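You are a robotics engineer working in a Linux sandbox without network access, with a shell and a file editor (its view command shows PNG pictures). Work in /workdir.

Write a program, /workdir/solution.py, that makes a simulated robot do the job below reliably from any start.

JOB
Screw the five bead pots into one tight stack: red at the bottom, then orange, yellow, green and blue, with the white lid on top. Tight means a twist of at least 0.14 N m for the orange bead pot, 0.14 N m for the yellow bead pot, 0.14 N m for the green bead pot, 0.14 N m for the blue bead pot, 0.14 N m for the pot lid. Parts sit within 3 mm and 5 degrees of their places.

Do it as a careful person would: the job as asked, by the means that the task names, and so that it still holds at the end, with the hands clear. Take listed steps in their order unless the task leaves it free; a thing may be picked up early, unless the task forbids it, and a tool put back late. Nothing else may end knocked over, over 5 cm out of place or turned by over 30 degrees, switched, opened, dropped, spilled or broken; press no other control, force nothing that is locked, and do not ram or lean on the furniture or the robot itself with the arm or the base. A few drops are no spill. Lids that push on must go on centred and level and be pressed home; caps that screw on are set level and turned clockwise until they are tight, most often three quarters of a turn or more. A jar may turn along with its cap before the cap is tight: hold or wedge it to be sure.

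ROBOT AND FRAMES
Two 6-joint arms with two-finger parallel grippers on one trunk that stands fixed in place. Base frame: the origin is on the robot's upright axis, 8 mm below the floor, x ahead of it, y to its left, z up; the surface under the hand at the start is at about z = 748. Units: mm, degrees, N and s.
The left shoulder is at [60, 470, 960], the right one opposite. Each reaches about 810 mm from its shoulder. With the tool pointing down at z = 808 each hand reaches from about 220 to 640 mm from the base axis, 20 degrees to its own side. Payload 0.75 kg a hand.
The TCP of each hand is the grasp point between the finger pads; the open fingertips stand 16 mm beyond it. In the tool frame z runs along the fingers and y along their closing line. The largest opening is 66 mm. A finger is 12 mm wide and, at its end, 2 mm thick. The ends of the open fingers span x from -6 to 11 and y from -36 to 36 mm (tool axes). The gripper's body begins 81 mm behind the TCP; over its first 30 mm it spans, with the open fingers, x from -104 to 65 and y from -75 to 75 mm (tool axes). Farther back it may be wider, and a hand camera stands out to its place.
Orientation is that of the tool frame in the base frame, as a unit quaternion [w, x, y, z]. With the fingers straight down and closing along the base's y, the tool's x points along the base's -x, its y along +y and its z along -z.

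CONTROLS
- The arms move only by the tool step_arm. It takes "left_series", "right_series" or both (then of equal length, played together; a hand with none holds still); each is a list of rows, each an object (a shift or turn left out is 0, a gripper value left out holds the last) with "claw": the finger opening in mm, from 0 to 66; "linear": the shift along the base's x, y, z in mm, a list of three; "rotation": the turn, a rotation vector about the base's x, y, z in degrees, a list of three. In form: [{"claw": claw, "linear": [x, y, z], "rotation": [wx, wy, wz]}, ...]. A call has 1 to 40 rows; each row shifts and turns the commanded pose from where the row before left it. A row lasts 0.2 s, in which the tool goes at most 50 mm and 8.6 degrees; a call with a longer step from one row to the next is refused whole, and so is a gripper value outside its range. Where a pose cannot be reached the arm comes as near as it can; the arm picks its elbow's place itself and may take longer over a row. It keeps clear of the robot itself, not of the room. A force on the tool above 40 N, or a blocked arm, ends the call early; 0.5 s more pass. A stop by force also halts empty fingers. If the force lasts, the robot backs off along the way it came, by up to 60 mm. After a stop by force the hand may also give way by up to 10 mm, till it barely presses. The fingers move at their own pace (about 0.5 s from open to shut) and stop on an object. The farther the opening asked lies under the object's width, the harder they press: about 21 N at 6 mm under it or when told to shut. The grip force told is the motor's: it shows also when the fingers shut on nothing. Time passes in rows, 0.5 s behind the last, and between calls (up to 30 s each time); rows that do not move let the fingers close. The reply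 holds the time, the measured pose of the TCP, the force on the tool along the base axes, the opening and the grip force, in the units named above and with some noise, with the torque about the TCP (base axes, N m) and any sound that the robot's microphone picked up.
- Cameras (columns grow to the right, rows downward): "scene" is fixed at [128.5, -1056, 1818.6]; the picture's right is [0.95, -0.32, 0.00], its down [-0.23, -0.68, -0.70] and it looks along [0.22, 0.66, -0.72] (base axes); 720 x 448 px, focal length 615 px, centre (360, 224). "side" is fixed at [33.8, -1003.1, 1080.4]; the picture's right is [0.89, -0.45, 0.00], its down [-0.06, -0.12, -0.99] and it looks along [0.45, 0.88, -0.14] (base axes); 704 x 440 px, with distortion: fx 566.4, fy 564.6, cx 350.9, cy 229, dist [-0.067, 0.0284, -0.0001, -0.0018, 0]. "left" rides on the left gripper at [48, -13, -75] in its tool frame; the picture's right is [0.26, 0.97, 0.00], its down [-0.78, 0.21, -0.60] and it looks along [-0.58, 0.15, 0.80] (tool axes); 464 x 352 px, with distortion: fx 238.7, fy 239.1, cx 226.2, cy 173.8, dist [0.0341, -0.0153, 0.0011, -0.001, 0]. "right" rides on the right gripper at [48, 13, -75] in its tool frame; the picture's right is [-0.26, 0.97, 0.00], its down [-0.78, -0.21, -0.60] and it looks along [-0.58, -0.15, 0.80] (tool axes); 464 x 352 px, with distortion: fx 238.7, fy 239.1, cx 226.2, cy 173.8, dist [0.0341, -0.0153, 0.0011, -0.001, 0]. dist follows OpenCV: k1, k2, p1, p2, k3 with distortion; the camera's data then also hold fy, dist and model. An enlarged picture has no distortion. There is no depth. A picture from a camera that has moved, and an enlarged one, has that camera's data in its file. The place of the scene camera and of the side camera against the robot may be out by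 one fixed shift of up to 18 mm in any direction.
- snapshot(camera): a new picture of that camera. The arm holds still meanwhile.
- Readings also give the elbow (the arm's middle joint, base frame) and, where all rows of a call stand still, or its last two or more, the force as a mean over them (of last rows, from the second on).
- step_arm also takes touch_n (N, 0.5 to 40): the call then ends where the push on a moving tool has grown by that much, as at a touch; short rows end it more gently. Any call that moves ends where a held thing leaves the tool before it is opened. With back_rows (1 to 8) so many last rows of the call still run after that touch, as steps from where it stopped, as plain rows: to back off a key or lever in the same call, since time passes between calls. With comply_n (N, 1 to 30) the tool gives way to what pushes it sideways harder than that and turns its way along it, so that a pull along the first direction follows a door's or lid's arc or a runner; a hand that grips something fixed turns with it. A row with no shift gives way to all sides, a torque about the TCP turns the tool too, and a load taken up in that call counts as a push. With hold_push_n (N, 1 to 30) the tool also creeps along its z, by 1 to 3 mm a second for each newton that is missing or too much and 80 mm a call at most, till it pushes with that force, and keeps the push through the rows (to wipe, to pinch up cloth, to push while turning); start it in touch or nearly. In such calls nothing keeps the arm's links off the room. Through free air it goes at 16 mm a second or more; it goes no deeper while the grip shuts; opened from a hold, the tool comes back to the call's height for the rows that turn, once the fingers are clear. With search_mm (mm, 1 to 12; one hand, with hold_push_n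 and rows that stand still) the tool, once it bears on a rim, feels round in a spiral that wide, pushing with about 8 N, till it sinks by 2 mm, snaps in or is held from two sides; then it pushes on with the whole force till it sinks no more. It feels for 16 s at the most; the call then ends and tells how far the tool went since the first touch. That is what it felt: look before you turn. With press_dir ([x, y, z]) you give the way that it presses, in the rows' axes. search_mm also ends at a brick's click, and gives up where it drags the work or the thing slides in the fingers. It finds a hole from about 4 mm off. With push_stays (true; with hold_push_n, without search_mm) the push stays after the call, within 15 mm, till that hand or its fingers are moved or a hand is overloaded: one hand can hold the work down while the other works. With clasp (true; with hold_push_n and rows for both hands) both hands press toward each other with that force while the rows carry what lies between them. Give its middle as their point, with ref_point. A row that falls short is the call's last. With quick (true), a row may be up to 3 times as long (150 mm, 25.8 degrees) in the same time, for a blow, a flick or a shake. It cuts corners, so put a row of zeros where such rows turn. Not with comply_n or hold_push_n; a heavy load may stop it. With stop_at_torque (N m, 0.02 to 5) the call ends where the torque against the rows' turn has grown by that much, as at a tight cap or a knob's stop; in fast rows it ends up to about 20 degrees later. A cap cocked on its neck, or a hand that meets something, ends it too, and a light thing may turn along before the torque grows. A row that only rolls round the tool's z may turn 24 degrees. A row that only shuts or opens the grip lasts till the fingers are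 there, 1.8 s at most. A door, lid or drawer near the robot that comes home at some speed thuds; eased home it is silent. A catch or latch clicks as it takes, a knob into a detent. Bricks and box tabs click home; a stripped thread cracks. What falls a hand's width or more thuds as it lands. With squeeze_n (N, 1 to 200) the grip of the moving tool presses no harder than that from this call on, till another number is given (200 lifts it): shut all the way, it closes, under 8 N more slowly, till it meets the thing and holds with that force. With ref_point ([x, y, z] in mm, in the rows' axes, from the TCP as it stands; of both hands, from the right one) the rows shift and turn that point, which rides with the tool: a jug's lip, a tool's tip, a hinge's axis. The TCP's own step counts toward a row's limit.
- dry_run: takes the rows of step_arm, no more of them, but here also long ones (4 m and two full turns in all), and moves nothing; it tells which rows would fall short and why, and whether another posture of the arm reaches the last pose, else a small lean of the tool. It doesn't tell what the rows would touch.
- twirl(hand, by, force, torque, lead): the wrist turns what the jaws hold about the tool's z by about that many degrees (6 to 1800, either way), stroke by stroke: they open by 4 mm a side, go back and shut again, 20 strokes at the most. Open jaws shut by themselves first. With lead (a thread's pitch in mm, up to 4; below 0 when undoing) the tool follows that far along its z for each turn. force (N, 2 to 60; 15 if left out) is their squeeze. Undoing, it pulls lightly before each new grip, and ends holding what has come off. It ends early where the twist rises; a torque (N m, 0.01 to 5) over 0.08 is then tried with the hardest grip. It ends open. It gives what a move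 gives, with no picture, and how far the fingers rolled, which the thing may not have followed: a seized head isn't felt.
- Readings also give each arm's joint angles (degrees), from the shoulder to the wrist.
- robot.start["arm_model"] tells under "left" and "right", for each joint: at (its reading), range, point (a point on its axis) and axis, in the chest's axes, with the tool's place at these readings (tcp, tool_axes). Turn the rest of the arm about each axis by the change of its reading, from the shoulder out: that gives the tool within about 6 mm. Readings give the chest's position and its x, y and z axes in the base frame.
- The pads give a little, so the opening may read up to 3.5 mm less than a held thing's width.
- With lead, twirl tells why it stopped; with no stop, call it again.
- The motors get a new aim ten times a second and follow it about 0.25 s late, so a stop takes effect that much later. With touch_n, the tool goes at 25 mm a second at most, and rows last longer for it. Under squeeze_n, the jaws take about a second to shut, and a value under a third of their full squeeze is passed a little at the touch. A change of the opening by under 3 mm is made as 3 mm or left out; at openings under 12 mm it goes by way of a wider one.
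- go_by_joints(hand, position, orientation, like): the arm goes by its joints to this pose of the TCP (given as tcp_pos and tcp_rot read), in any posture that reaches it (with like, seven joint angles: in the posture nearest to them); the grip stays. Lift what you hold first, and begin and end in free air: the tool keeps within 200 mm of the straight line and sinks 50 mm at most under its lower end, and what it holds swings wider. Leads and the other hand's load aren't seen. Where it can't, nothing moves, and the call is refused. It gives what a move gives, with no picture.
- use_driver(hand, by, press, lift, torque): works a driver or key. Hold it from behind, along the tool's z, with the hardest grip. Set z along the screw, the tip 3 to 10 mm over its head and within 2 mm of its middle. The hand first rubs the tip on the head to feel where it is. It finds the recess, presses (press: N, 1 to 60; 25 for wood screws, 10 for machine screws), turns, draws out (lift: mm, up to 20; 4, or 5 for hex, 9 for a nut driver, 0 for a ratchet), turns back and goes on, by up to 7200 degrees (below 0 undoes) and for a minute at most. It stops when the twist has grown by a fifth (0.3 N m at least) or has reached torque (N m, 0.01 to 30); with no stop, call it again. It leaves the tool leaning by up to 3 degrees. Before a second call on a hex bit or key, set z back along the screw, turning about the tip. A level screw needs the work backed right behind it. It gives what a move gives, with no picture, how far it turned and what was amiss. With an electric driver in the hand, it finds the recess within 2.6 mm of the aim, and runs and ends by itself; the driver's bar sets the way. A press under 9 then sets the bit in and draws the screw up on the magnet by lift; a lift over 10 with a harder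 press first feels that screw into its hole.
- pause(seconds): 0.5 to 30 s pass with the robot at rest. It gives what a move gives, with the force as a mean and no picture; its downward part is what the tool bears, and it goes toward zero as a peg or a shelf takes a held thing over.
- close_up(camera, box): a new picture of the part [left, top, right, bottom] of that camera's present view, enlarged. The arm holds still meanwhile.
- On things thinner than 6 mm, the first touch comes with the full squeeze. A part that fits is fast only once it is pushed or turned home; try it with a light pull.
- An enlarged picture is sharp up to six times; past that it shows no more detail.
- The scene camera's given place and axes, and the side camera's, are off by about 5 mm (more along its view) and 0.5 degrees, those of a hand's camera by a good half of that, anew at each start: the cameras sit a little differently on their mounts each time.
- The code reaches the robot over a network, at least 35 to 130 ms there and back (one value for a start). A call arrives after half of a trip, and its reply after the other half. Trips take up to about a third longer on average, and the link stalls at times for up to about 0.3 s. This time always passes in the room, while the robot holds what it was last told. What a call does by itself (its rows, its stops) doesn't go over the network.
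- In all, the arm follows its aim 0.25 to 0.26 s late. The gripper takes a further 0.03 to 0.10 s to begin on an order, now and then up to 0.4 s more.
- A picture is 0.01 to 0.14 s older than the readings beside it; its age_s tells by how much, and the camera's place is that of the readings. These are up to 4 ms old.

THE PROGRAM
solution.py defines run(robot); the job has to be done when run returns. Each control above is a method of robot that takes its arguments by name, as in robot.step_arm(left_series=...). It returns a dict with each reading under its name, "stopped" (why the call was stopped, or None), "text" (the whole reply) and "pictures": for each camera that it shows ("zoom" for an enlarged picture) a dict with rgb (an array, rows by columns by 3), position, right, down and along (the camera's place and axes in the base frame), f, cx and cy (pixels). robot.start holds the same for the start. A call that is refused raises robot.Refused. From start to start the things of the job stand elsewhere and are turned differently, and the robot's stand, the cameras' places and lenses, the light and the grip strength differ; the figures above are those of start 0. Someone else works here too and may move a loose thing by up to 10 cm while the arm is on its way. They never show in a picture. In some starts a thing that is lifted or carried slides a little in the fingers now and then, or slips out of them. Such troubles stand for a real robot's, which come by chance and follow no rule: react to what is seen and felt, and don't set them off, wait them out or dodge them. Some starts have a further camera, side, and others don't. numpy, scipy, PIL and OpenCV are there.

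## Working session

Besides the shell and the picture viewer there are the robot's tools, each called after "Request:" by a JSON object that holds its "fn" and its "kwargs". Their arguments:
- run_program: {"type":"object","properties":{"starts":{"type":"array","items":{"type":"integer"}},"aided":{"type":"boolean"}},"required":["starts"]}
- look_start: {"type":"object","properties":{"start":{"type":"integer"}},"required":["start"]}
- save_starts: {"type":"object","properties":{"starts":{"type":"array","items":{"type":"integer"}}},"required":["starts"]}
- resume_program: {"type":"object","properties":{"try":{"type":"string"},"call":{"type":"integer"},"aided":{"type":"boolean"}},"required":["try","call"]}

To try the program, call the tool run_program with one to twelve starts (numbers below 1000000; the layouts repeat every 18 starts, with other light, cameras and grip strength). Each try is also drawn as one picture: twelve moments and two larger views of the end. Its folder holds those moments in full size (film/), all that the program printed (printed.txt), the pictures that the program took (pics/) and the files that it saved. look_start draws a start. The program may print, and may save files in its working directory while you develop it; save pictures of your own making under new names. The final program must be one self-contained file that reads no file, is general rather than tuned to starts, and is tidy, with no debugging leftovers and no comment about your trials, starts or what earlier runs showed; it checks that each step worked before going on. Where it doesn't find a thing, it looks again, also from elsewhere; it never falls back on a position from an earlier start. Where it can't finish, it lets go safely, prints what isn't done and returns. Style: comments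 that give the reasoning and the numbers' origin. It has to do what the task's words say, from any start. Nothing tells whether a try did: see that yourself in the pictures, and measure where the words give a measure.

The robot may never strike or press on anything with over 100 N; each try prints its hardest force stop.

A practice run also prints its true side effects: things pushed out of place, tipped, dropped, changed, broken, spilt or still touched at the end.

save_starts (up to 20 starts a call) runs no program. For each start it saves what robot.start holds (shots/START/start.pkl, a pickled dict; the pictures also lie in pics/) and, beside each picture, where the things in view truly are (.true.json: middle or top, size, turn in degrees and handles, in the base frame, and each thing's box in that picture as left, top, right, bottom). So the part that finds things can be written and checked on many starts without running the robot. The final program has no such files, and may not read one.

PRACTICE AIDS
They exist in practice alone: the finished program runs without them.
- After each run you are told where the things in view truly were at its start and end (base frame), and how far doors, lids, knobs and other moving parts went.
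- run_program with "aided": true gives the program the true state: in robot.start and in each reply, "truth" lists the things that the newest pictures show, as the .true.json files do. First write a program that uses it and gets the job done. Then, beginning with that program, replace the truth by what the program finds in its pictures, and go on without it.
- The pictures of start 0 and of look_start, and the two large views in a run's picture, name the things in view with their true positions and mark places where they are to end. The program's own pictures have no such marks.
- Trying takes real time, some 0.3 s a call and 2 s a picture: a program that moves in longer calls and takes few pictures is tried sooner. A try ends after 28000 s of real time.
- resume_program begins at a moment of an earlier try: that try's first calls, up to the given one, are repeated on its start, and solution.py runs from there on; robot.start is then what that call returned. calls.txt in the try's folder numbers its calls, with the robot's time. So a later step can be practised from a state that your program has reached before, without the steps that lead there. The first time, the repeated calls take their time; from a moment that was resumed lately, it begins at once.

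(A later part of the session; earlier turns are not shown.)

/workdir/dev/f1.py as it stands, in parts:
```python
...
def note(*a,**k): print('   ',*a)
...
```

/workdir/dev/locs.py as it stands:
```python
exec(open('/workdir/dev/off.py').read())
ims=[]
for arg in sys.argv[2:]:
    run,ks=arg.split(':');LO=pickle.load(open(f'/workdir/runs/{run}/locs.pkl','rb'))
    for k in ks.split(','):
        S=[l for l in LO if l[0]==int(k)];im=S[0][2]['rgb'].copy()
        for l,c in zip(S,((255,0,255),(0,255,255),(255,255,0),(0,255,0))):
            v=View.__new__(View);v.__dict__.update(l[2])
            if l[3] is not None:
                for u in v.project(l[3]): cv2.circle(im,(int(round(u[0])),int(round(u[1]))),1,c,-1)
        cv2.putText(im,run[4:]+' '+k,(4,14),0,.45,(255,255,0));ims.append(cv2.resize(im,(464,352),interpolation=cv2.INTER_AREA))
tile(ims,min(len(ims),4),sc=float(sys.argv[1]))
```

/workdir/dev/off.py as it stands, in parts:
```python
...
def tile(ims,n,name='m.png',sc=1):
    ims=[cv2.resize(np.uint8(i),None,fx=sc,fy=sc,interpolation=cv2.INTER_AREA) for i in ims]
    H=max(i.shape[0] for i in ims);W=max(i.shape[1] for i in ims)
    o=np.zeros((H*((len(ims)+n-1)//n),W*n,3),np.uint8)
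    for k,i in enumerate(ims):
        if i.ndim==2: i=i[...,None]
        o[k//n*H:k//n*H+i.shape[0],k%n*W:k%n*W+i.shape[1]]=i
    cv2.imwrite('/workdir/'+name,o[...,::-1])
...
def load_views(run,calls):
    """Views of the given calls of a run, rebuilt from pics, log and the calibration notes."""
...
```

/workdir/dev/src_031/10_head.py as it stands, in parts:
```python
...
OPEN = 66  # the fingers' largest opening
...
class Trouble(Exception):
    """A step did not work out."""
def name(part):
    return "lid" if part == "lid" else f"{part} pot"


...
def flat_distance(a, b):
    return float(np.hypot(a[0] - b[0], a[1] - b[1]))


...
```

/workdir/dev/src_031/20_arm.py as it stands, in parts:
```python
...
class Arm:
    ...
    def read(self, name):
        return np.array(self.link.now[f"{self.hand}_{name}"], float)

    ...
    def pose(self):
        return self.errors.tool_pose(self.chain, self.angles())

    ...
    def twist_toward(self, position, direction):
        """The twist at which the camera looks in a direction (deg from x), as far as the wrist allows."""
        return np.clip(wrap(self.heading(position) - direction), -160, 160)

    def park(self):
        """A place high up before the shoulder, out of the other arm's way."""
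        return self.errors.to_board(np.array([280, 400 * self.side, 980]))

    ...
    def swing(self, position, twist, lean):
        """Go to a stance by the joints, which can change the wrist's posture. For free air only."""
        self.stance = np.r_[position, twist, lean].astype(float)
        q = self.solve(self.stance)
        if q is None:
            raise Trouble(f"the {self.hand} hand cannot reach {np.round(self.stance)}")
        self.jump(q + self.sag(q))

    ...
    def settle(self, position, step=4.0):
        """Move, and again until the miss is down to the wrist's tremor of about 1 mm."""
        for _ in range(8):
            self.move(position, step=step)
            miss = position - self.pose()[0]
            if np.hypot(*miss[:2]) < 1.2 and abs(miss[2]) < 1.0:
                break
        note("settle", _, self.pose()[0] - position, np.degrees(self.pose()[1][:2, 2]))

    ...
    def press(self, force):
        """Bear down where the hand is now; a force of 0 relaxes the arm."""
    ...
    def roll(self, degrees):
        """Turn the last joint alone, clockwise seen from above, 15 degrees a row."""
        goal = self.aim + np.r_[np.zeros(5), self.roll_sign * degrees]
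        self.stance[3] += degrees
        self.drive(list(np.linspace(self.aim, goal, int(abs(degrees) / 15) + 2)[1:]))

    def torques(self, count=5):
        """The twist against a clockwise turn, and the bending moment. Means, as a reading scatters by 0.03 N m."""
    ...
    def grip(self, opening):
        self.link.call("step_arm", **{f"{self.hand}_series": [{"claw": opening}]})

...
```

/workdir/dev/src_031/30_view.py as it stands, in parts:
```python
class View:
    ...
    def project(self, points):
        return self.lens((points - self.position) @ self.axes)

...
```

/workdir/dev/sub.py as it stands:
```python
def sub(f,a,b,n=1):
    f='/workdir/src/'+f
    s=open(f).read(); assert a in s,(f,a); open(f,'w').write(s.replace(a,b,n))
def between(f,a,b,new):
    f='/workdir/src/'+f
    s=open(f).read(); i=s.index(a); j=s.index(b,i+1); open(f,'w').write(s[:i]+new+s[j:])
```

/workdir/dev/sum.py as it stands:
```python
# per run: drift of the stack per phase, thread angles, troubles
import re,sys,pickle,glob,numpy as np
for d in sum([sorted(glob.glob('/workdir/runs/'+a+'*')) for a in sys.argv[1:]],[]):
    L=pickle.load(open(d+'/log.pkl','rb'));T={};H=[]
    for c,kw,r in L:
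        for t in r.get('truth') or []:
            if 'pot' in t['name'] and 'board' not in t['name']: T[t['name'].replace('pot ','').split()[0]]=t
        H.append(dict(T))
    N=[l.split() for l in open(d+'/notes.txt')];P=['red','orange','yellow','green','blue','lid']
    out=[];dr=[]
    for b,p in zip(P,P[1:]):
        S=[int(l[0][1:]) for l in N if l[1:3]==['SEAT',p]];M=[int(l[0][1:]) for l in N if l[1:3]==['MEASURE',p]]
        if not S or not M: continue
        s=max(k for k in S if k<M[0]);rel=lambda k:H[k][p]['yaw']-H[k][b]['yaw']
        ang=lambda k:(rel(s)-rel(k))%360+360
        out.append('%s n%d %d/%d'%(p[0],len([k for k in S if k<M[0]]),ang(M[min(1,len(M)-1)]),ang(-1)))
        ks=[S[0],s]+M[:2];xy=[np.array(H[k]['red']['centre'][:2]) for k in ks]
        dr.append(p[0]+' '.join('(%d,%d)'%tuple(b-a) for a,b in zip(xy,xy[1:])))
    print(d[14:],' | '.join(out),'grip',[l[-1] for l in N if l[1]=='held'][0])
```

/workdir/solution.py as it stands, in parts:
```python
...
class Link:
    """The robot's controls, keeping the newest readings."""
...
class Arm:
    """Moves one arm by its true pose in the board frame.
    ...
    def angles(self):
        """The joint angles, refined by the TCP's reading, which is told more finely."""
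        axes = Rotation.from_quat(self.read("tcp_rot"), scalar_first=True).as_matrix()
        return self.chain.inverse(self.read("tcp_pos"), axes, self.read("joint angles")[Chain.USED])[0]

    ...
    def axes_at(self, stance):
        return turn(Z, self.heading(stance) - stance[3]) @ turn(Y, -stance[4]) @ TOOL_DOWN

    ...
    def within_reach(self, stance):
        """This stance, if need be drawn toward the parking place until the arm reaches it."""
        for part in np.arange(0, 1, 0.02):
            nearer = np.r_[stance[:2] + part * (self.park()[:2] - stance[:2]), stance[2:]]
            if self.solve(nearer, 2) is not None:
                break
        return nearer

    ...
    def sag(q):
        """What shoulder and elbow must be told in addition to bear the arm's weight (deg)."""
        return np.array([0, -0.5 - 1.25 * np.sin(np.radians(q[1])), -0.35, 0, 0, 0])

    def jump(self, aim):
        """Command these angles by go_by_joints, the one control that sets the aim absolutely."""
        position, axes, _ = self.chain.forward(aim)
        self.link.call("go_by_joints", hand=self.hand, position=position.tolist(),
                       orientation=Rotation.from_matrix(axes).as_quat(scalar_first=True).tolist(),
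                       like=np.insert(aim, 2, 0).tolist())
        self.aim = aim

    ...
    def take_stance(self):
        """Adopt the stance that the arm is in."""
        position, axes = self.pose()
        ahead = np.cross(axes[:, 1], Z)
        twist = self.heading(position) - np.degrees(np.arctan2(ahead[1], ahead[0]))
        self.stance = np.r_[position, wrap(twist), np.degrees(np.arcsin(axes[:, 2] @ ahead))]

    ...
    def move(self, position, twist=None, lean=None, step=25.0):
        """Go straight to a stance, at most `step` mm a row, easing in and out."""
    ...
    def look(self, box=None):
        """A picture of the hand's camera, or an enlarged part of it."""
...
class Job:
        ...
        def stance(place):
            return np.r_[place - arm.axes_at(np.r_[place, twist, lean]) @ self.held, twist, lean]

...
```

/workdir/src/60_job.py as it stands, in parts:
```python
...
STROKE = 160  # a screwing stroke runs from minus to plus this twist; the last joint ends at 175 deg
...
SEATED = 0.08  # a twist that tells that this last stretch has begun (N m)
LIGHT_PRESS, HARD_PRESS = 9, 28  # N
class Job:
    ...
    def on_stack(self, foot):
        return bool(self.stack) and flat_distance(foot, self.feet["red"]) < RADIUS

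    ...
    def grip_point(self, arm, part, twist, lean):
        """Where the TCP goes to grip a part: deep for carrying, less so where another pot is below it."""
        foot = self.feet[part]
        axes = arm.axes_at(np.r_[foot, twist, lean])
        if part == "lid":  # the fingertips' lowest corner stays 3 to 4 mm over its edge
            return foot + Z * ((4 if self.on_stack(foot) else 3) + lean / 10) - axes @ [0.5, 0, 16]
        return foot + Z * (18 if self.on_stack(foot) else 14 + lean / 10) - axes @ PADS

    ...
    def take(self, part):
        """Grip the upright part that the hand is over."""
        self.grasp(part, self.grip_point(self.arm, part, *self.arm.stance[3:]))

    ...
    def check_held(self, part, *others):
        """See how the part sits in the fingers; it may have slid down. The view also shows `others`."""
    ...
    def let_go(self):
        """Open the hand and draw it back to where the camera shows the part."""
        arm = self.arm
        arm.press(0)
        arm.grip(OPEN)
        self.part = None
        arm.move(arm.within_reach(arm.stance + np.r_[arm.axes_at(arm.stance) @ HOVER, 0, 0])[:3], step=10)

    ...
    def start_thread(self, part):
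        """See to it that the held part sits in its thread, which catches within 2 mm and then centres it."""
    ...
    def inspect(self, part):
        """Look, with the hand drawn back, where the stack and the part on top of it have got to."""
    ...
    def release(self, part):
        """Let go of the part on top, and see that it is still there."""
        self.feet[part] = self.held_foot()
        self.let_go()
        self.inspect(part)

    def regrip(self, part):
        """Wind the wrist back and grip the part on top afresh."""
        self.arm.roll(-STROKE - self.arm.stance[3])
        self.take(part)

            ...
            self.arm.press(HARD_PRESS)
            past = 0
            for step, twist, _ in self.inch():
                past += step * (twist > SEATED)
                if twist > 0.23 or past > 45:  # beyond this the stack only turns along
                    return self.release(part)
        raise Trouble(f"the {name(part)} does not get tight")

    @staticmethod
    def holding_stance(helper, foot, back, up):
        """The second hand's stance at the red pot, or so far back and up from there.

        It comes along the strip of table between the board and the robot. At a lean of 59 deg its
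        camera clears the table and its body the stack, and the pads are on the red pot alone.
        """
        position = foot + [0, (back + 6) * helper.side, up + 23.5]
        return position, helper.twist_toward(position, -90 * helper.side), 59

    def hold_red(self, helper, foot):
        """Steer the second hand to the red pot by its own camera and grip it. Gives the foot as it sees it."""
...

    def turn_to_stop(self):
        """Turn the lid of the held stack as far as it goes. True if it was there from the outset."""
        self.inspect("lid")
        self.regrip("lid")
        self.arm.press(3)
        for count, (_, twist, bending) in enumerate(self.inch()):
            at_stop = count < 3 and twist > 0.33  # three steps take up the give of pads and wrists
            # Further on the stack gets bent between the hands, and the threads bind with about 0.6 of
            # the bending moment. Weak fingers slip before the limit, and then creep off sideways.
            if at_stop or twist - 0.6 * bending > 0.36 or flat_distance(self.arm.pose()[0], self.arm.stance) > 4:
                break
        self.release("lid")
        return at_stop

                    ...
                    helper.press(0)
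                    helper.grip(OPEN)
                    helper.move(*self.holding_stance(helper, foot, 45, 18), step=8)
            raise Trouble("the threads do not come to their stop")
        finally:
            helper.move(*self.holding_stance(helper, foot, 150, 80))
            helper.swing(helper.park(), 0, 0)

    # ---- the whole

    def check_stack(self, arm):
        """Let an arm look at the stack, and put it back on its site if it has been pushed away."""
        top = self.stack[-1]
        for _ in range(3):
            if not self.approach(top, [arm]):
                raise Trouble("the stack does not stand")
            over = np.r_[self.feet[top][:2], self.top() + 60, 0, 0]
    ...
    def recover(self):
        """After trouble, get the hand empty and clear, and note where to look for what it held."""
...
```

```bash
cd /workdir && cat > dev/x2.py <<'E'

def run(robot):
    link=Link(robot);a=Arm(link,'right');a.aim=a.angles();a.aim=a.aim+a.sag(a.aim);a.jump(a.aim);a.take_stance()
    p=a.stance[:3].copy();p[2]+=15
    for k,tw in enumerate((-120,-30,60,150)):
        s=np.r_[p,tw,0];a.move(a.within_reach(s+np.r_[25*a.axes_at(s)[:,0],0,0]*(k!=3))[:3],tw)
        v=a.look();cv2.imwrite('v%d.png'%k,v.rgb[...,::-1])
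    print(link.now['left_tcp_pos'],link.now['left_tcp_rot'],list(robot.start['pictures']))
E
cat src/*.py dev/x2.py dev/harness.py > solution.py; python3 -c "
import pickle
L=pickle.load(open('runs/032_start4/log.pkl','rb'));print([k for k in L[991][2]][:30])"
```

```text
['stopped', 'text', 't', 'left_tcp_pos', 'left_tcp_rot', 'left_ft_force', 'left_moment', 'left_gripper_width', 'left_gripper_force', 'left_joint angles', 'left_elbow', 'right_tcp_pos', 'right_tcp_rot', 'right_ft_force', 'right_moment', 'right_gripper_width', 'right_gripper_force', 'right_joint angles', 'right_elbow', "left joints allow a turn about the tool's z of", 'chest position', 'chest axes', 'truth']
```

Request:
{"fn": "resume_program", "kwargs": {"try": "032_start4", "call": 991, "aided": true}}

```text
start 4: the program ran to its end; ended at 1331 s after 13 calls; force stops 0; side effects: pot red is still touched; picture: runs/033_start4/film.png
truly, at the start (base frame, mm): red bead pot middle [514.0, 25.0, 774.0], turned -85.0 degrees; orange bead pot middle [570.0, -171.0, 774.0], turned -85.0 degrees; yellow bead pot middle [474.0, 142.0, 774.0], turned -85.0 degrees; green bead pot middle [494.0, -97.0, 774.0], turned -85.0 degrees; blue bead pot middle [538.0, 227.0, 774.0], turned -85.0 degrees; pot lid middle [580.0, -45.0, 764.0], turned -85.0 degrees; bead pot board middle [514.0, 25.0, 754.0], turned -85.0 degrees
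truly, at the end (base frame, mm): red bead pot middle [320.0, 5.0, 766.0], turned -37.0 degrees; orange bead pot middle [320.0, 5.0, 795.0], turned -8.0 degrees; yellow bead pot middle [320.0, 5.0, 823.0], turned -9.0 degrees; green bead pot middle [320.0, 5.0, 851.0], turned 42.0 degrees; blue bead pot middle [320.0, 5.0, 879.0], turned 44.0 degrees; pot lid middle [320.0, 5.0, 898.0], turned -109.0 degrees; bead pot board middle [514.0, 25.0, 754.0], turned -85.0 degrees; pot stack leaflet middle [753.0, 50.0, 882.0], turned -88.0 degrees
[ WARN:0@860.666] global loadsave.cpp:1063 imwrite_ Unsupported depth image for selected encoder is fallbacked to CV_8U.
[310.5, 5.3, 771.3] [0.363, 0.619, 0.615, -0.327] []
```

```bash
cd /workdir && python3 - <<'E'
exec(open('/workdir/dev/off.py').read())
ims=[cv2.imread('runs/033_start4/v%d.png'%k)[...,::-1] for k in range(4)]
f=cv2.imread('runs/033_start4/film.png')[...,::-1];ims.append(cv2.resize(f[640:900,120:463],(464,352)))
tile(ims,3,sc=1)
E
```

```text
(no output)
```

View /workdir/m.png

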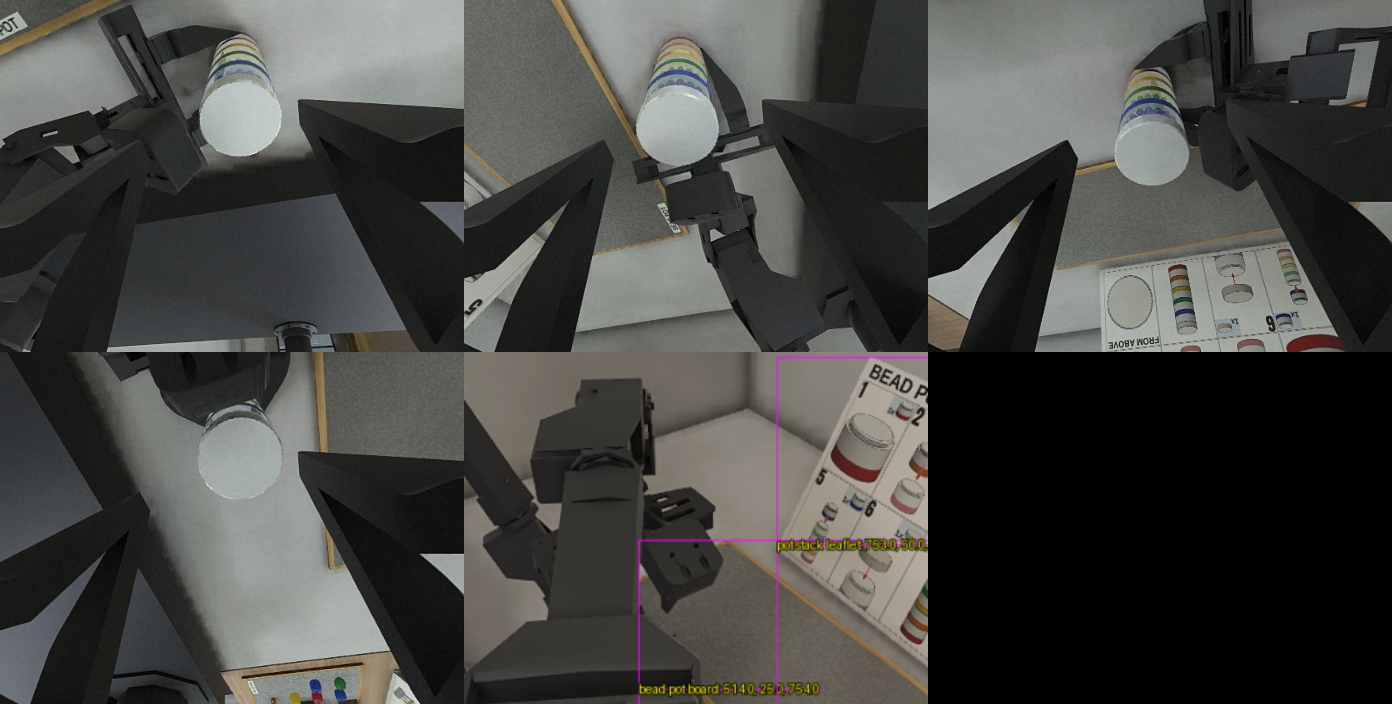

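```bash
cd /workdir && cat > dev/f3.py <<'E'
exec(open('/workdir/dev/off.py').read())
os.system('grep " cal " runs/032_start4/notes.txt > runs/033_start4/notes.txt')
L=pickle.load(open('runs/033_start4/log.pkl','rb'))
V,T=load_views('033_start4',[i for i,l in enumerate(L) if l[0]=='snapshot'])
foot=np.array([-195.3,-4.4,-8]);ims=[];O=[]
for v in V[:3]:
    u=np.int32(v.project(foot+[0,30,140]))-70;O.append(u)
    im=cv2.resize(255*(v.rgb[u[1]:u[1]+140,u[0]:u[0]+140]/255)**.55,None,fx=4,fy=4,interpolation=cv2.INTER_CUBIC).clip(0,255)
    ims.append(im)
tile(ims,3)
E
python3 dev/f3.py
```

```text
(no output)
```

View /workdir/m.png

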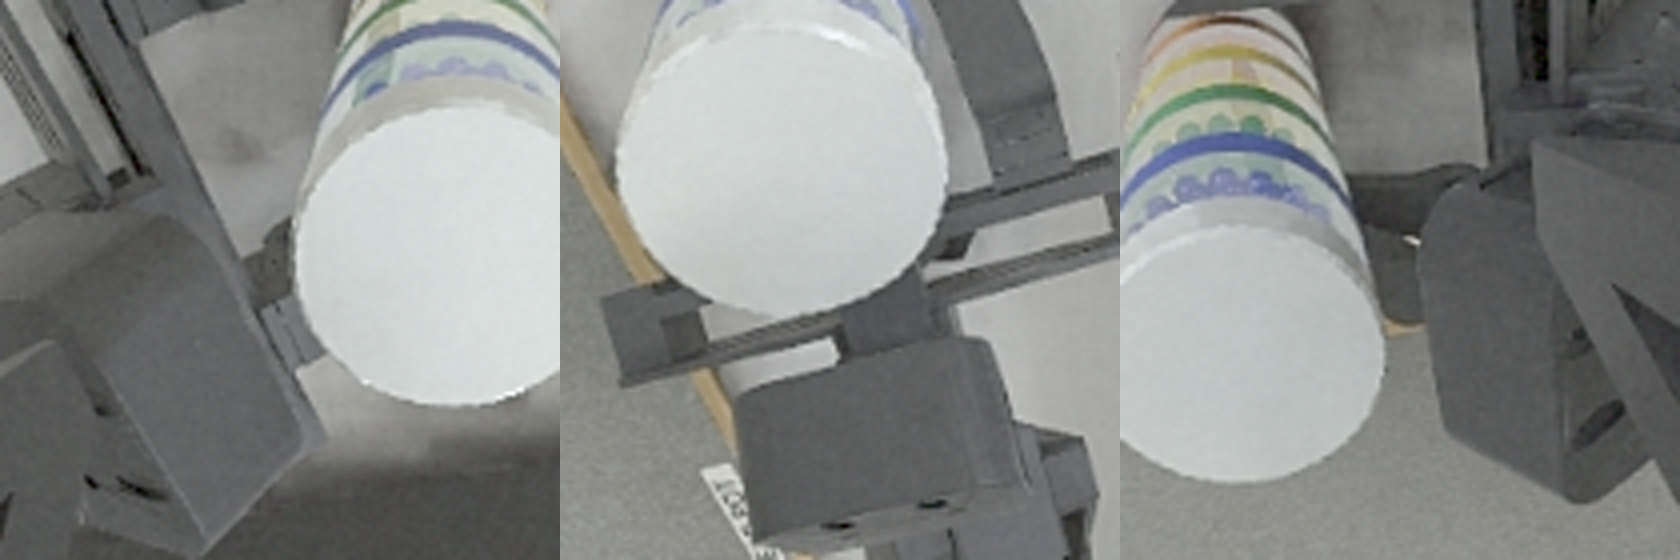

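```bash
cd /workdir && cat >> dev/f3.py <<'E'
for P in ([(165,215),(175,395),(325,430)],[(312,435),(415,340),(305,240)],[(60,300),(192,540),(445,500)]):
    r=least_squares(lambda p:np.concatenate([v.project(foot+p)-(o+(np.array(u)+.5)/4-.5) for v,o,u in zip(V,O,P)]),[0,30,140.]);print(r.x,r.fun)
E
python3 dev/f3.py; awk '/pick lid/{f=1} /HOLD/{f=0} f' runs/032_start4/notes.txt | grep -v -E "loc" | cut -c1-130 | tail -22;  awk '/pick lid/{f=1} /HOLD/{f=0} f' runs/032_start17/notes.txt | grep -E "SEAT|held" | cut -c1-130
```

```text
[ 22.14  34.51 156.72] [ 3.37 -0.47 -0.21 -0.95  4.78  1.12]
[-18.97  31.9  161.02] [-2.17  2.9  -3.22 -1.07 -1.33 -1.27]
[ 22.73  46.21 178.05] [-0.2   1.16 -0.73 -2.9   1.55  1.28]
#928 roll 60.00 0.11 0.09 [-0.1  0.2 -0.2] [ 0.7  0.5 28.3]
#934 roll 65.00 0.14 0.16 [-0.2  0.2 -0.2] [ 1.2  0.8 28.6]
#940 roll 70.00 0.18 0.08 [-0.2  0.3 -0.3] [ 1.   0.7 28.2]
#946 roll 73.00 0.18 0.27 [-0.4  0.2 -0.2] [-1.8 -3.4 26.2]
#952 roll 76.00 0.20 0.09 [-0.5  0.4 -0.3] [ 1.5  1.2 29.1]
#958 roll 79.00 0.21 0.10 [-0.4  0.6 -0.4] [ 1.   1.4 29.2]
#964 roll 82.00 0.20 0.06 [-1.   0.4 -0.1] [ 0.7  0.5 29.1]
#970 roll 85.00 0.23 0.05 [-1.1  0.7 -0.1] [ 0.9  1.2 29.8]
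#975 MEASURE lid [-0.5  0.4 29.6] | lid 320 4 898 y-109 t0 | blu 320 4 879 y44 t0 | red 320 4 766 y-37 t0
#1025 pick lid left -40 0
#1037 settle 0 [ 0.4 -0.2 -0.3] [-0.1  0.2]
#1039 held lid [-2.4 -0.1 25. ] 48.4 32.5
#1039 SEAT lid [0.3 2.6 0. ] [-0.4 -0.1 28.5] | lid 320 7 898 y-109 t0 | blu 320 7 879 y44 t0
#1047 MEASURE lid [-0.4 -0.3 27. ] | lid 315 12 897 y53 t0 | blu 315 12 879 y-60 t0 | red 315 12 766 y-140 t0
#1056 settle 1 [0.1 0.6 0.4] [-0.1  0.3]
#1058 held lid [ 0.6  0.3 21.9] 48.4 33.5
#1058 SEAT lid [ 0.4 -0.3  0. ] [-0.3 -0.1 26.7] | lid 315 12 897 y53 t0 | blu 315 12 879 y-60 t0
#1069 roll 43.00 0.17 0.13 [-0.3 -0.1 -0.5] [ 0.8 -2.7 25.7]
#1075 roll 48.00 0.21 0.04 [-1.1  0.  -1.7] [ 0.  -1.4 25.7]
#1081 roll 51.00 0.23 0.19 [-1.9  0.3 -1.8] [ 0.9 -3.9 30.2]
#1087 roll 54.00 0.25 0.03 [-1.7  0.2 -2.1] [ 1.5 -2.1 31. ]
#1092 MEASURE lid [-0.6 -0.6 26.5] | lid 312 16 897 y-158 t0 | blu 312 16 879 y95 t0 | red 312 16 766 y21 t0
#1074 held lid [ 1.6 -0.  23.7] 48.4 25.1
#1114 held lid [-1.  -0.  19.9] 48.7 25.3
#1120 held lid [-2.9 -0.3 21. ] 48.7 24.9
#1120 SEAT lid [-0.3  0.   0. ] [ 0.7  1.8 49.5] | lid 330 20 913 y94 t0 | blu 329 18 873 y158 t0
#1131 held lid [-2.5 -0.3 21.5] 49.1 24.4
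#1131 SEAT lid [ 2.  -0.6  0. ] [-3.5 -0.7 30.2] | lid 327 17 895 y94 t3 | blu 331 17 873 y157 t0
#1143 held lid [-2.7  0.2 18.5] 48.7 24.7
#1143 SEAT lid [ 2.6 -5.   0. ] [-5.2  2.5 32. ] | lid 328 15 895 y93 t1 | blu 333 13 873 y157 t0
#1163 held lid [-2.6  0.3 18.7] 48.7 25.4
#1163 SEAT lid [ 1.6 -0.2  0. ] [-0.5 -0.2 31.7] | lid 335 13 895 y93 t1 | blu 335 12 873 y157 t1
#1180 held lid [ 0.6 -0.3 19.5] 49.0 24.8
#1180 SEAT lid [0.3 0.4 0. ] [-0.8 -0.3 28.6] | lid 335 8 893 y133 t0 | blu 335 8 873 y90 t0
#1399 held lid [-2.4 -0.7 22.8] 48.4 25.0
#1399 SEAT lid [3.1 0.5 0. ] [-0.5 -0.1 30.3] | lid 336 8 890 y-165 t0 | blu 336 8 873 y77 t0
#1416 held lid [ 1.6 -0.1 18.9] 48.6 25.0
#1416 SEAT lid [ 0.1 -1.   0. ] [ 0.8 -0.8 30.6] | lid 332 11 890 y-4 t0 | blu 332 11 873 y-120 t0
```

```bash
cd /workdir && for s in 4 17 0 14 5; do awk '/MEASURE lid/{f++} f==1' runs/032_start$s/notes.txt | grep -E "held|MEAS|SEAT|roll|settle" | awk '/roll/{gsub(/\[/," ");gsub(/\]/," ");printf "%s:%s,z%s ",int($3),$4,$8;next} {print}' | cut -c1-250; echo; done
```

```text
#894 MEASURE lid [-0.6 -0.7 29.2] | lid 324 5 899 y133 t0 | blu 324 5 879 y108 t0 | red 324 5 766 y11 t0
#903 settle 1 [ 0.2 -0.8 -0.8] [ 0.  -0.2]
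#905 held lid [ 2.1 -0.1 17.4] 48.8 33.1
#905 SEAT lid [ 0.6 -0.2  0. ] [ 0.5  0.  31. ] | lid 325 4 899 y134 t1 | blu 325 5 880 y109 t0
43:0.06,z-0.1 55:0.10,z-0.1 60:0.11,z-0.2 65:0.14,z-0.2 70:0.18,z-0.3 73:0.18,z-0.2 76:0.20,z-0.3 79:0.21,z-0.4 82:0.20,z-0.1 85:0.23,z-0.1 

#1171 MEASURE lid [-0.6 -0.6 28.2] | lid 334 8 893 y133 t0 | blu 334 8 873 y90 t0 | red 334 8 760 y-1 t0
#1178 settle 0 [-0.5 -0.2 -0.1] [-0.  0.]
#1180 held lid [ 0.6 -0.3 19.5] 49.0 24.8
#1180 SEAT lid [0.3 0.4 0. ] [-0.8 -0.3 28.6] | lid 335 8 893 y133 t0 | blu 335 8 873 y90 t0
43:0.17,z0. 46:0.19,z0. 49:0.20,z-0.1 52:0.23,z-0.1 55:0.23,z-0.2 

#831 MEASURE lid [-0.3 -0.2 30.5] | lid 335 3 897 y132 t0 | blu 335 3 878 y-169 t0 | red 335 3 765 y62 t0
#840 settle 1 [ 0.   0.5 -0.3] [0.  0.1]
#842 held lid [ 1.  0. 19.] 49.2 21.5
#842 SEAT lid [0.2 0.2 0. ] [-0.1 -0.3 31.2] | lid 335 2 897 y132 t0 | blu 335 2 878 y-169 t0
43:-0.02,z-10.6 55:0.15,z-11.5 60:0.20,z-11.8 63:0.22,z-11.7 66:0.19,z-11.9 69:0.21,z-12.1 72:0.16,z-12.6 77:0.14,z-12.9 82:0.22,z-13. 85:0.22,z-13.1 88:0.18,z-13.3 91:0.20,z-13.5 

#969 MEASURE lid [-0.2 -0.2 30.9] | lid 328 -3 891 y135 t0 | blu 328 -3 872 y138 t0 | red 328 -3 759 y103 t0
#982 settle 3 [0.8 0.7 1. ] [0.1 0.2]
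#984 held lid [-0.8 -0.9 20.6] 48.8 22.2
#984 SEAT lid [-0.5  0.7  0. ] [-0.1 -0.2 31.3] | lid 327 -3 891 y135 t0 | blu 327 -3 872 y139 t0
43:0.10,z-0.1 48:0.13,z-0.2 53:0.17,z-0.3 56:0.19,z-0.5 59:0.22,z-0.5 62:0.23,z-0.6 

#888 MEASURE lid [-1.  -0.8 26.7] | lid 327 9 883 y134 t0 | blu 327 9 864 y-161 t0 | red 327 9 751 y51 t0
#897 settle 1 [-0.5 -1.   0.1] [-0.2 -0. ]
#899 held lid [ 1.1 -0.1 21.2] 48.8 32.1
#899 SEAT lid [1.4 0.3 0. ] [-1.1 -0.3 27. ] | lid 329 9 883 y134 t0 | blu 329 9 864 y-161 t0
43:0.10,z0. 48:0.11,z0. 53:0.12,z0. 58:0.17,z-0.1 61:0.16,z-0.1 66:0.19,z-0.1 69:0.20,z-0.1 72:0.23,z-0.2 
```

```bash
cd /workdir && python3 - <<'E'
exec(open('/workdir/dev/sub.py').read())
f='60_job.py'
sub(f,'''        if part == "lid":  # the fingertips' lowest corner stays 3 to 4 mm over its edge
            return foot + Z * ((4 if self.on_stack(foot) else 3) + lean / 10) - axes @ [0.5, 0, 16]''',
'''        if part == "lid":  # so low a part is placed against the fingertips, which must clear what is below
            return foot + Z * (6.5 if self.on_stack(foot) else 3 + lean / 10) - axes @ [1, 0, 16]''')
between(f,'    def regrip(self, part):','    @staticmethod\n    def holding_stance','''    def regrip(self, part, twist):
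        """Wind the wrist back and grip the part on top afresh, and that part alone."""
        self.arm.roll(twist - self.arm.stance[3])
        for _ in range(4):
            self.take(part)
            self.check_held(part)
            if self.held[2] > 21:  # the fingertips' 16 mm, and 5 for the error of a depth seen in one picture
                return
            self.let_go()
        raise Trouble(f"the fingertips reach past the {name(part)}")

    def inch(self, end):
        """Turn on to a twist of the hand, the slower the tighter; yields each step's angle and torques."""
        arm, step = self.arm, 3
        while arm.stance[3] + step <= end:
            arm.roll(step)
            twist, bending = arm.torques()
            note("roll", arm.stance[3], twist, bending, arm.pose()[0] - arm.stance[:3], arm.read("ft_force"))
            yield step, twist, bending
            step = 12 if twist < SEATED else 5 if twist < 0.17 else 3

    def screw(self, part):
        """Screw the held part down stroke by stroke, and tighten a pot while pressing the stack on the table."""
        self.arm.press(LIGHT_PRESS)  # under which nothing can be overtightened
        self.arm.roll(STROKE - self.arm.stance[3])
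        for _ in range(3):
            self.release(part)
            self.regrip(part, -STROKE)
            self.start_thread(part)
            self.arm.press(LIGHT_PRESS)
            self.arm.roll(200)  # with the first stroke, just short of the thread's end
            if part == "lid":  # the fingertips would slide past it under a hard press
                return self.release(part)
            self.arm.press(HARD_PRESS)
            past = 0
            for step, twist, _ in self.inch(STROKE):
                past += step * (twist > SEATED)
                if twist > 0.23 or past > 45:  # beyond this the stack only turns along
                    return self.release(part)
        raise Trouble(f"the {name(part)} does not get tight")

''')
between(f,'    def turn_to_stop(self):','    # ---- the whole','''    def turn_to_stop(self, first):
        """Turn the lid of the held stack for one short stroke. Gives the steps it took to the stop, or None."""
        self.regrip("lid", first)
        self.arm.press(3)
        steps = None
        for count, (_, twist, bending) in enumerate(self.inch(first + 60), 1):
            # Bent between the hands, the threads bind with about 0.6 of the bending moment.
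            # Weak fingers slip before the limit, and then creep off sideways.
            creeps = flat_distance(self.arm.pose()[0], self.arm.stance) > 4
            if twist - 0.6 * bending > 0.36 or creeps:
                steps = count if twist > 0.3 else None
                break
        self.release("lid")
        return steps

    def tighten_all(self):
        """Turn the lid, and through it every thread, to the stop while the other hand holds the red pot."""
        helper, foot = self.arms[self.arm is self.arms[0]], self.feet["red"]
        # That hand's body comes within 8 mm of the lid, so the fingers keep 60 deg and more from its side.
        first = self.arm.twist_toward(foot, 90 * helper.side + 30)
        self.arm.roll(first - self.arm.stance[3])
        helper.swing(*self.holding_stance(helper, foot, 150, 80))
        try:
            helper.move(*self.holding_stance(helper, foot, 45, 18))
            foot = self.hold_red(helper, foot)
            self.inspect("lid")
            steps = None
            for _ in range(8):
                before, steps = steps, self.turn_to_stop(first)
                # A thread that binds feels tight too, so a fresh grip has to meet the stop again
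                # within the three steps that take up the give of pads and wrists.
                if before and steps and steps <= 3:
                    return
            raise Trouble("the threads do not come to their stop")
        finally:
            self.recover()
            helper.press(0)
            helper.grip(OPEN)
            helper.move(*self.holding_stance(helper, foot, 45, 18), step=8)
            helper.move(*self.holding_stance(helper, foot, 150, 80))
            helper.swing(helper.park(), 0, 0)

''')
sub('20_arm.py','''        for _ in range(8):
            self.move(position, step=step)
            miss = position - self.pose()[0]
''','''        for attempt in range(8):
            self.move(position, step=step)
            miss = position - self.pose()[0]
            if attempt and np.linalg.norm(miss) > 6:
                raise Trouble(f"something is in the {self.hand} hand's way")
''')
sub('20_arm.py','note("settle", _,','note("settle", attempt,')
E
cat > dev/p2.py <<'E'
import pickle,glob,sys,re,numpy as np
for d in sum([sorted(glob.glob('/workdir/runs/'+a+'*')) for a in sys.argv[1:]],[]):
    o=None;rel0=None;seen=False;pre=[]
    for l in open(d+'/notes.txt'):
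        w=l.split();y=[int(v) for v in re.findall(r' y(-?\d+)',l)]
        if w[1:3]==['held','lid']: h=re.findall(r'\[(.*?)\]',l)[0].split();(o if o else pre).append('(%s,%s)'%(h[0],h[2]))
        if w[1:3]==['MEASURE','lid']:
            seen=True
            if o: o.append('\n    a%d'%((rel0-y[0]+y[1])%360+360) if y else '\n   ')
        if w[1:3]==['SEAT','lid'] and not seen and y: rel0=y[0]-y[1]
        if w[1]=='holding' and not o: o=[d[14:],pre[-1]]
        if w[1]=='roll' and o: o.append('%.0f/%.0f'%(100*float(w[3]),100*float(w[4])))
    if o: print(' '.join(o[:-2]))
E
sh build.sh
```

```text
(no output)
```

Request:
{"fn": "run_program", "kwargs": {"starts": [0,14,17,8,4], "aided": true}}

```text
start 0: the program ran to its end; ended at 2161 s after 1618 calls; force stops 0; side effects: none; picture: runs/034_start0/film.png
truly, at the start (base frame, mm): red bead pot middle [514.0, 17.0, 773.0], turned -90.0 degrees; orange bead pot middle [553.0, -184.0, 773.0], turned -90.0 degrees; yellow bead pot middle [484.0, 137.0, 773.0], turned -90.0 degrees; green bead pot middle [484.0, -103.0, 773.0], turned -90.0 degrees; blue bead pot middle [555.0, 216.0, 773.0], turned -90.0 degrees; pot lid middle [574.0, -59.0, 762.0], turned -90.0 degrees; brass rod middle [425.0, -868.0, 815.0], turned -91.0 degrees; brass rod middle [424.0, -916.0, 815.0], turned -91.0 degrees; slate foot middle [312.0, -914.0, 769.0], turned -91.0 degrees; rod block middle [424.0, -916.0, 765.0], turned -91.0 degrees; sun catcher board middle [312.0, -914.0, 752.0], turned -91.0 degrees; brass rod middle [424.0, -964.0, 815.0], turned -91.0 degrees; bead pot board middle [514.0, 17.0, 752.0], turned -90.0 degrees
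truly, at the end (base frame, mm): red bead pot middle [299.0, -60.0, 765.0], turned -151.0 degrees; orange bead pot middle [299.0, -60.0, 793.0], turned -133.0 degrees; yellow bead pot middle [299.0, -60.0, 821.0], turned 160.0 degrees; green bead pot middle [299.0, -60.0, 849.0], turned -63.0 degrees; blue bead pot middle [299.0, -60.0, 877.0], turned -82.0 degrees; pot lid middle [299.0, -60.0, 895.0], turned -43.0 degrees
Trying again: the lid is not seen on the stack.
Trying again: the lid is not seen on the stack.
Trying again: the lid is not seen on the stack.
Trying again: the lid is not seen on the stack.
Trying again: the lid is not seen on the stack.
Trying again: the lid is not seen on the stack.
Trying again: the lid is not seen on the stack.
Trying again: the lid is not seen on the stack.
Trying again: the lid is not seen on the stack.
Gave up: too many attempts at the lid.
Not screwed tight in the stack: lid.

start 14: the program ran to its end; ended at 1751 s after 1382 calls; force stops 0; side effects: none; picture: runs/034_start14/film.png
truly, at the start (base frame, mm): red bead pot middle [541.0, -11.0, 767.0], turned -90.0 degrees; orange bead pot middle [580.0, -211.0, 767.0], turned -90.0 degrees; yellow bead pot middle [511.0, 109.0, 767.0], turned -90.0 degrees; green bead pot middle [511.0, -131.0, 767.0], turned -90.0 degrees; blue bead pot middle [581.0, 189.0, 767.0], turned -90.0 degrees; pot lid middle [601.0, -86.0, 756.0], turned -90.0 degrees; bead pot board middle [541.0, -11.0, 746.0], turned -90.0 degrees
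truly, at the end (base frame, mm): red bead pot middle [328.0, -4.0, 759.0], turned 39.0 degrees; orange bead pot middle [328.0, -4.0, 787.0], turned 41.0 degrees; yellow bead pot middle [328.0, -4.0, 815.0], turned -160.0 degrees; green bead pot middle [328.0, -4.0, 843.0], turned 108.0 degrees; blue bead pot middle [328.0, -4.0, 871.0], turned 93.0 degrees; pot lid middle [328.0, -4.0, 889.0], turned -177.0 degrees
Trying again: the yellow pot's thread does not catch.
The stack is complete and tight.

start 17: the program ran to its end; ended at 1456 s after 1116 calls; force stops 0; side effects: none; picture: runs/034_start17/film.png
truly, at the start (base frame, mm): red bead pot middle [520.0, 26.0, 768.0], turned -87.0 degrees; orange bead pot middle [569.0, -172.0, 768.0], turned -87.0 degrees; yellow bead pot middle [485.0, 144.0, 768.0], turned -87.0 degrees; green bead pot middle [496.0, -95.0, 768.0], turned -87.0 degrees; blue bead pot middle [551.0, 227.0, 768.0], turned -87.0 degrees; pot lid middle [584.0, -46.0, 757.0], turned -87.0 degrees; bead pot board middle [520.0, 26.0, 747.0], turned -87.0 degrees
truly, at the end (base frame, mm): red bead pot middle [321.0, 8.0, 760.0], turned 88.0 degrees; orange bead pot middle [321.0, 8.0, 788.0], turned 115.0 degrees; yellow bead pot middle [321.0, 8.0, 816.0], turned 87.0 degrees; green bead pot middle [321.0, 8.0, 844.0], turned 160.0 degrees; blue bead pot middle [321.0, 8.0, 873.0], turned 168.0 degrees; pot lid middle [321.0, 8.0, 890.0], turned -123.0 degrees
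The stack is complete and tight.

start 8: the program ran to its end; ended at 1426 s after 1052 calls; force stops 0; side effects: none; picture: runs/034_start8/film.png
truly, at the start (base frame, mm): red bead pot middle [524.0, 18.0, 759.0], turned -89.0 degrees; orange bead pot middle [568.0, -181.0, 759.0], turned -89.0 degrees; yellow bead pot middle [491.0, 137.0, 759.0], turned -89.0 degrees; green bead pot middle [497.0, -103.0, 759.0], turned -89.0 degrees; blue bead pot middle [560.0, 218.0, 759.0], turned -89.0 degrees; pot lid middle [586.0, -56.0, 748.0], turned -89.0 degrees; bead pot board middle [524.0, 18.0, 738.0], turned -89.0 degrees
truly, at the end (base frame, mm): red bead pot middle [326.0, -3.0, 751.0], turned 127.0 degrees; orange bead pot middle [326.0, -3.0, 779.0], turned 152.0 degrees; yellow bead pot middle [326.0, -3.0, 807.0], turned 117.0 degrees; green bead pot middle [326.0, -3.0, 835.0], turned -178.0 degrees; blue bead pot middle [326.0, -3.0, 864.0], turned 126.0 degrees; pot lid middle [326.0, -3.0, 881.0], turned -162.0 degrees
The stack is complete and tight.

start 4: the program ran to its end; ended at 1564 s after 1175 calls; force stops 0; side effects: none; picture: runs/034_start4/film.png
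truly, at the start (base frame, mm): red bead pot middle [514.0, 25.0, 774.0], turned -85.0 degrees; orange bead pot middle [570.0, -171.0, 774.0], turned -85.0 degrees; yellow bead pot middle [474.0, 142.0, 774.0], turned -85.0 degrees; green bead pot middle [494.0, -97.0, 774.0], turned -85.0 degrees; blue bead pot middle [538.0, 227.0, 774.0], turned -85.0 degrees; pot lid middle [580.0, -45.0, 764.0], turned -85.0 degrees; bead pot board middle [514.0, 25.0, 754.0], turned -85.0 degrees
truly, at the end (base frame, mm): red bead pot middle [313.0, 14.0, 766.0], turned 91.0 degrees; orange bead pot middle [313.0, 14.0, 795.0], turned 118.0 degrees; yellow bead pot middle [313.0, 14.0, 823.0], turned 91.0 degrees; green bead pot middle [313.0, 14.0, 851.0], turned 143.0 degrees; blue bead pot middle [313.0, 14.0, 879.0], turned 122.0 degrees; pot lid middle [313.0, 14.0, 897.0], turned -162.0 degrees
Trying again: the lid is not seen on the stack.
Trying again: the lid is not seen on the stack.
The stack is complete and tight.
```

```bash
cd /workdir; python3 dev/sum.py 034; python3 dev/p2.py 034; for s in 0 4; do grep -B2 "TROUBLE" runs/034_start$s/notes.txt | cut -c1-100 | head -7; done; awk '/SEAT yellow/{f=1} /MEASURE yellow/{exit} f' runs/034_start14/notes.txt | grep -E "SEAT|held|TROU" | cut -c1-140
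```

```text
034_start0 o n2 496/541 | y n2 534/539 | g n2 534/542 | b n2 535/540 | l n2 433/539 grip 20.6
034_start14 o n2 531/539 | y n8 535/541 | g n2 532/540 | b n2 535/540 | l n2 452/540 grip 21.8
034_start17 o n2 534/539 | y n2 533/541 | g n2 531/539 | b n2 533/540 | l n2 509/541 grip 24.6
034_start4 o n2 532/539 | y n2 533/539 | g n2 534/540 | b n2 533/541 | l n3 402/538 grip 33.3
034_start8 o n2 532/540 | y n2 533/540 | g n2 531/540 | b n2 534/541 | l n2 469/540 grip 24.8
034_start0 (1.7,22.9) (1.,22.3) 
    a517 (0.6,22.2) (0.5,22.5) 
    a518 (-0.6,22.3) 
    a532 (-0.6,21.7) (-0.6,21.7) (0.4,19.6) 
    a532 (1.1,22.) (1.2,21.9) 
    a534 (1.3,21.2) 
    a534 (0.9,22.) (1.1,21.8) 
    a536 (1.6,22.1) 
    a539 (0.8,21.7) (0.8,21.8) (1.5,19.4) 
    a540 (0.7,22.5) (0.7,22.4) 
    a540 (1.3,24.2) 
    a539 (0.6,21.6) (0.7,21.6) 
    a540 (0.5,22.7) 
    a540 (1.,21.7)
034_start14 (1.9,22.1) 
    a453 (1.4,22.8) 4/16 4/8 5/3 4/3 4/3 
    a503 (0.9,22.6) 2/10 7/5 19/5 20/6 23/4 23/7 24/7 24/9 23/9 24/7 23/9 23/10 24/10 24/13 
    a538 (0.8,23.5) 44/11 
    a540 (1.7,23.) 44/2
034_start17 (0.7,22.5) 
    a509 (0.8,23.7) 1/28 12/20 18/8 19/14 21/3 22/12 24/16 23/12 18/2 22/12 23/6 24/6 22/5 23/9 23/10 28/4 
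    a541 (1.,22.8) 57/12 
    a541 (1.2,23.5) 61/6
034_start4 (1.1,23.3) 
    a402 (1.2,23.2) 4/25 4/5 3/7 5/6 5/6 
    a452 (1.6,22.1) 2/8 3/10 3/11 3/9 4/9 (-0.7,23.1) 
    a534 (1.,22.5) (1.,22.5) 
    a537 (-1.2,22.6) 
    a537 (0.4,24.9) (0.5,24.9) 
    a539 
    a539 (1.9,23.1) 50/11 
    a538 (1.3,23.4) 50/9
034_start8 (0.1,21.7) 
    a469 (0.7,23.6) 5/10 6/13 6/20 5/10 11/21 15/21 
    a524 (0.8,22.9) 19/15 20/19 23/20 24/20 25/22 27/23 25/22 28/23 25/7 24/12 27/6 25/16 28/8 26/15 52/8 
    a540 (2.,24.3) 37/10 43/10
#1088 loc lid [-198.5  -38.8  138. ] 1.00
#1088 loc blue [-198.6  -37.2  104.8] 0.15
#1095 TROUBLE the lid is not seen on the stack
--
#1153 loc lid [-199.   -45.4  138.8] 1.00
#1153 loc blue [-200.4  -49.4  104.8] 0.30
#1160 TROUBLE the lid is not seen on the stack
#972 loc lid [-199.7  -16.2  142. ] 0.89
#972 loc blue [-197.3  -10.5  104.8] 0.26
#979 TROUBLE the lid is not seen on the stack
--
#1049 loc lid [-207.     5.2  144.8] 0.91
#1049 loc blue [-204.7    9.3  104.8] 0.35
#1056 TROUBLE the lid is not seen on the stack
#386 SEAT yellow None None | yel 333 -6 820 y48 t1 | ora 334 -51 787 y-132 t0
#398 held yellow [-0.4 -0.4 41.1] 48.8 21.9
#398 SEAT yellow None None | yel 326 5 801 y48 t3 | ora 334 -51 787 y-132 t0
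#416 held yellow [-0.2 -0.3 41.3] 48.8 21.8
#416 SEAT yellow None None | yel 326 3 803 y48 t3 | ora 334 -51 787 y-132 t0
#428 held yellow [-0.5 -0.1 41.3] 48.8 22.0
#428 SEAT yellow None None | yel 326 5 802 y48 t3 | ora 334 -51 787 y-132 t0
#440 held yellow [ 4.7 -0.4 40. ] 48.8 21.8
#440 SEAT yellow None None | yel 330 -3 809 y47 t14 | ora 334 -55 787 y-132 t0
#456 held yellow [ 4.9 -0.3 40.2] 48.8 21.8
#456 SEAT yellow None None | yel 325 6 801 y47 t15 | ora 334 -55 787 y-132 t0
#465 TROUBLE the yellow pot's thread does not catch
#537 held yellow [ 0.5  0.  22.4] 48.8 21.5
#543 held yellow [ 0.5 -0.3 22.7] 48.8 22.0
#543 SEAT yellow [0.3 0.7 0. ] [ 0.2 -1.6 48.8] | yel 334 1 835 y-149 t0 | ora 334 3 787 y-129 t0
#554 held yellow [ 0.7 -0.5 22.8] 48.8 22.0
#554 SEAT yellow [0.2 0.7 0. ] [-0.   0.  33.6] | yel 334 4 820 y-149 t0 | ora 334 4 787 y-129 t0
```

```bash
cd /workdir && python3 dev/locs.py 0.9 034_start0:1088,1153 034_start4:972,1049; grep -A3 " holding" runs/034_start*/notes.txt | grep -E "loc" | awk '{printf "%s %s %s; ",$3,$(NF-1),$NF}'; grep -h " cal " runs/034_start[04]/notes.txt | cut -c1-160
```

```text
lid ] 1.00; blue 104.8] 0.15; lid 138.8] 1.00; blue 104.8] 0.30; lid 138.4] 1.00; blue 104.8] 0.17; lid 138.4] 1.00; blue 104.8] 0.19; lid 138.4] 0.99; blue 104.8] 0.22; lid 138.6] 1.00; blue 104.8] 0.17; lid 138.2] 1.00; blue 104.8] 0.20; lid 137.5] 0.93; blue 104.8] 0.63; lid ] 0.95; blue 104.8] 0.67; lid ] 0.91; blue 104.8] 0.69; lid 144.8] 0.91; blue 104.8] 0.35; lid 132.4] 0.99; blue 104.8] 0.76; lid 133.6] 0.93; blue 104.8] 0.72; #51 cal left 653 0.25 0.02 [  0.2  -0.5   0.6   1.    0.3   0.2   1.2   0.2  -0.2   0.   -0.    0.    0.  509.7  15.4 756.   -0.1] [-3.2 -0.7  2.5]
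#102 cal right 679 0.18 0.01 [  0.2  -0.2  -2.7   0.4   0.8   0.2  -0.2  -0.    0.1   0.1   0.1  -0.1  -0.  519.2   7.7 756.6  -0.9] [-2.5 -1.4  0.2]
#51 cal left 651 0.15 0.01 [ -0.4   0.3   1.6   0.3   2.6   0.2  -0.3   0.1  -0.1   0.    0.1   0.1   0.  508.6  19.6 758.9   4.1] [-1.3 -2.9  1.1]
#102 cal right 698 0.12 0.01 [ -0.1  -0.4   1.1  -1.3  -0.8   0.    0.1  -0.6   0.2  -0.   -0.    0.   -0.1 516.4  28.8 759.9   5. ] [-1.2  2.5  0.9]
```

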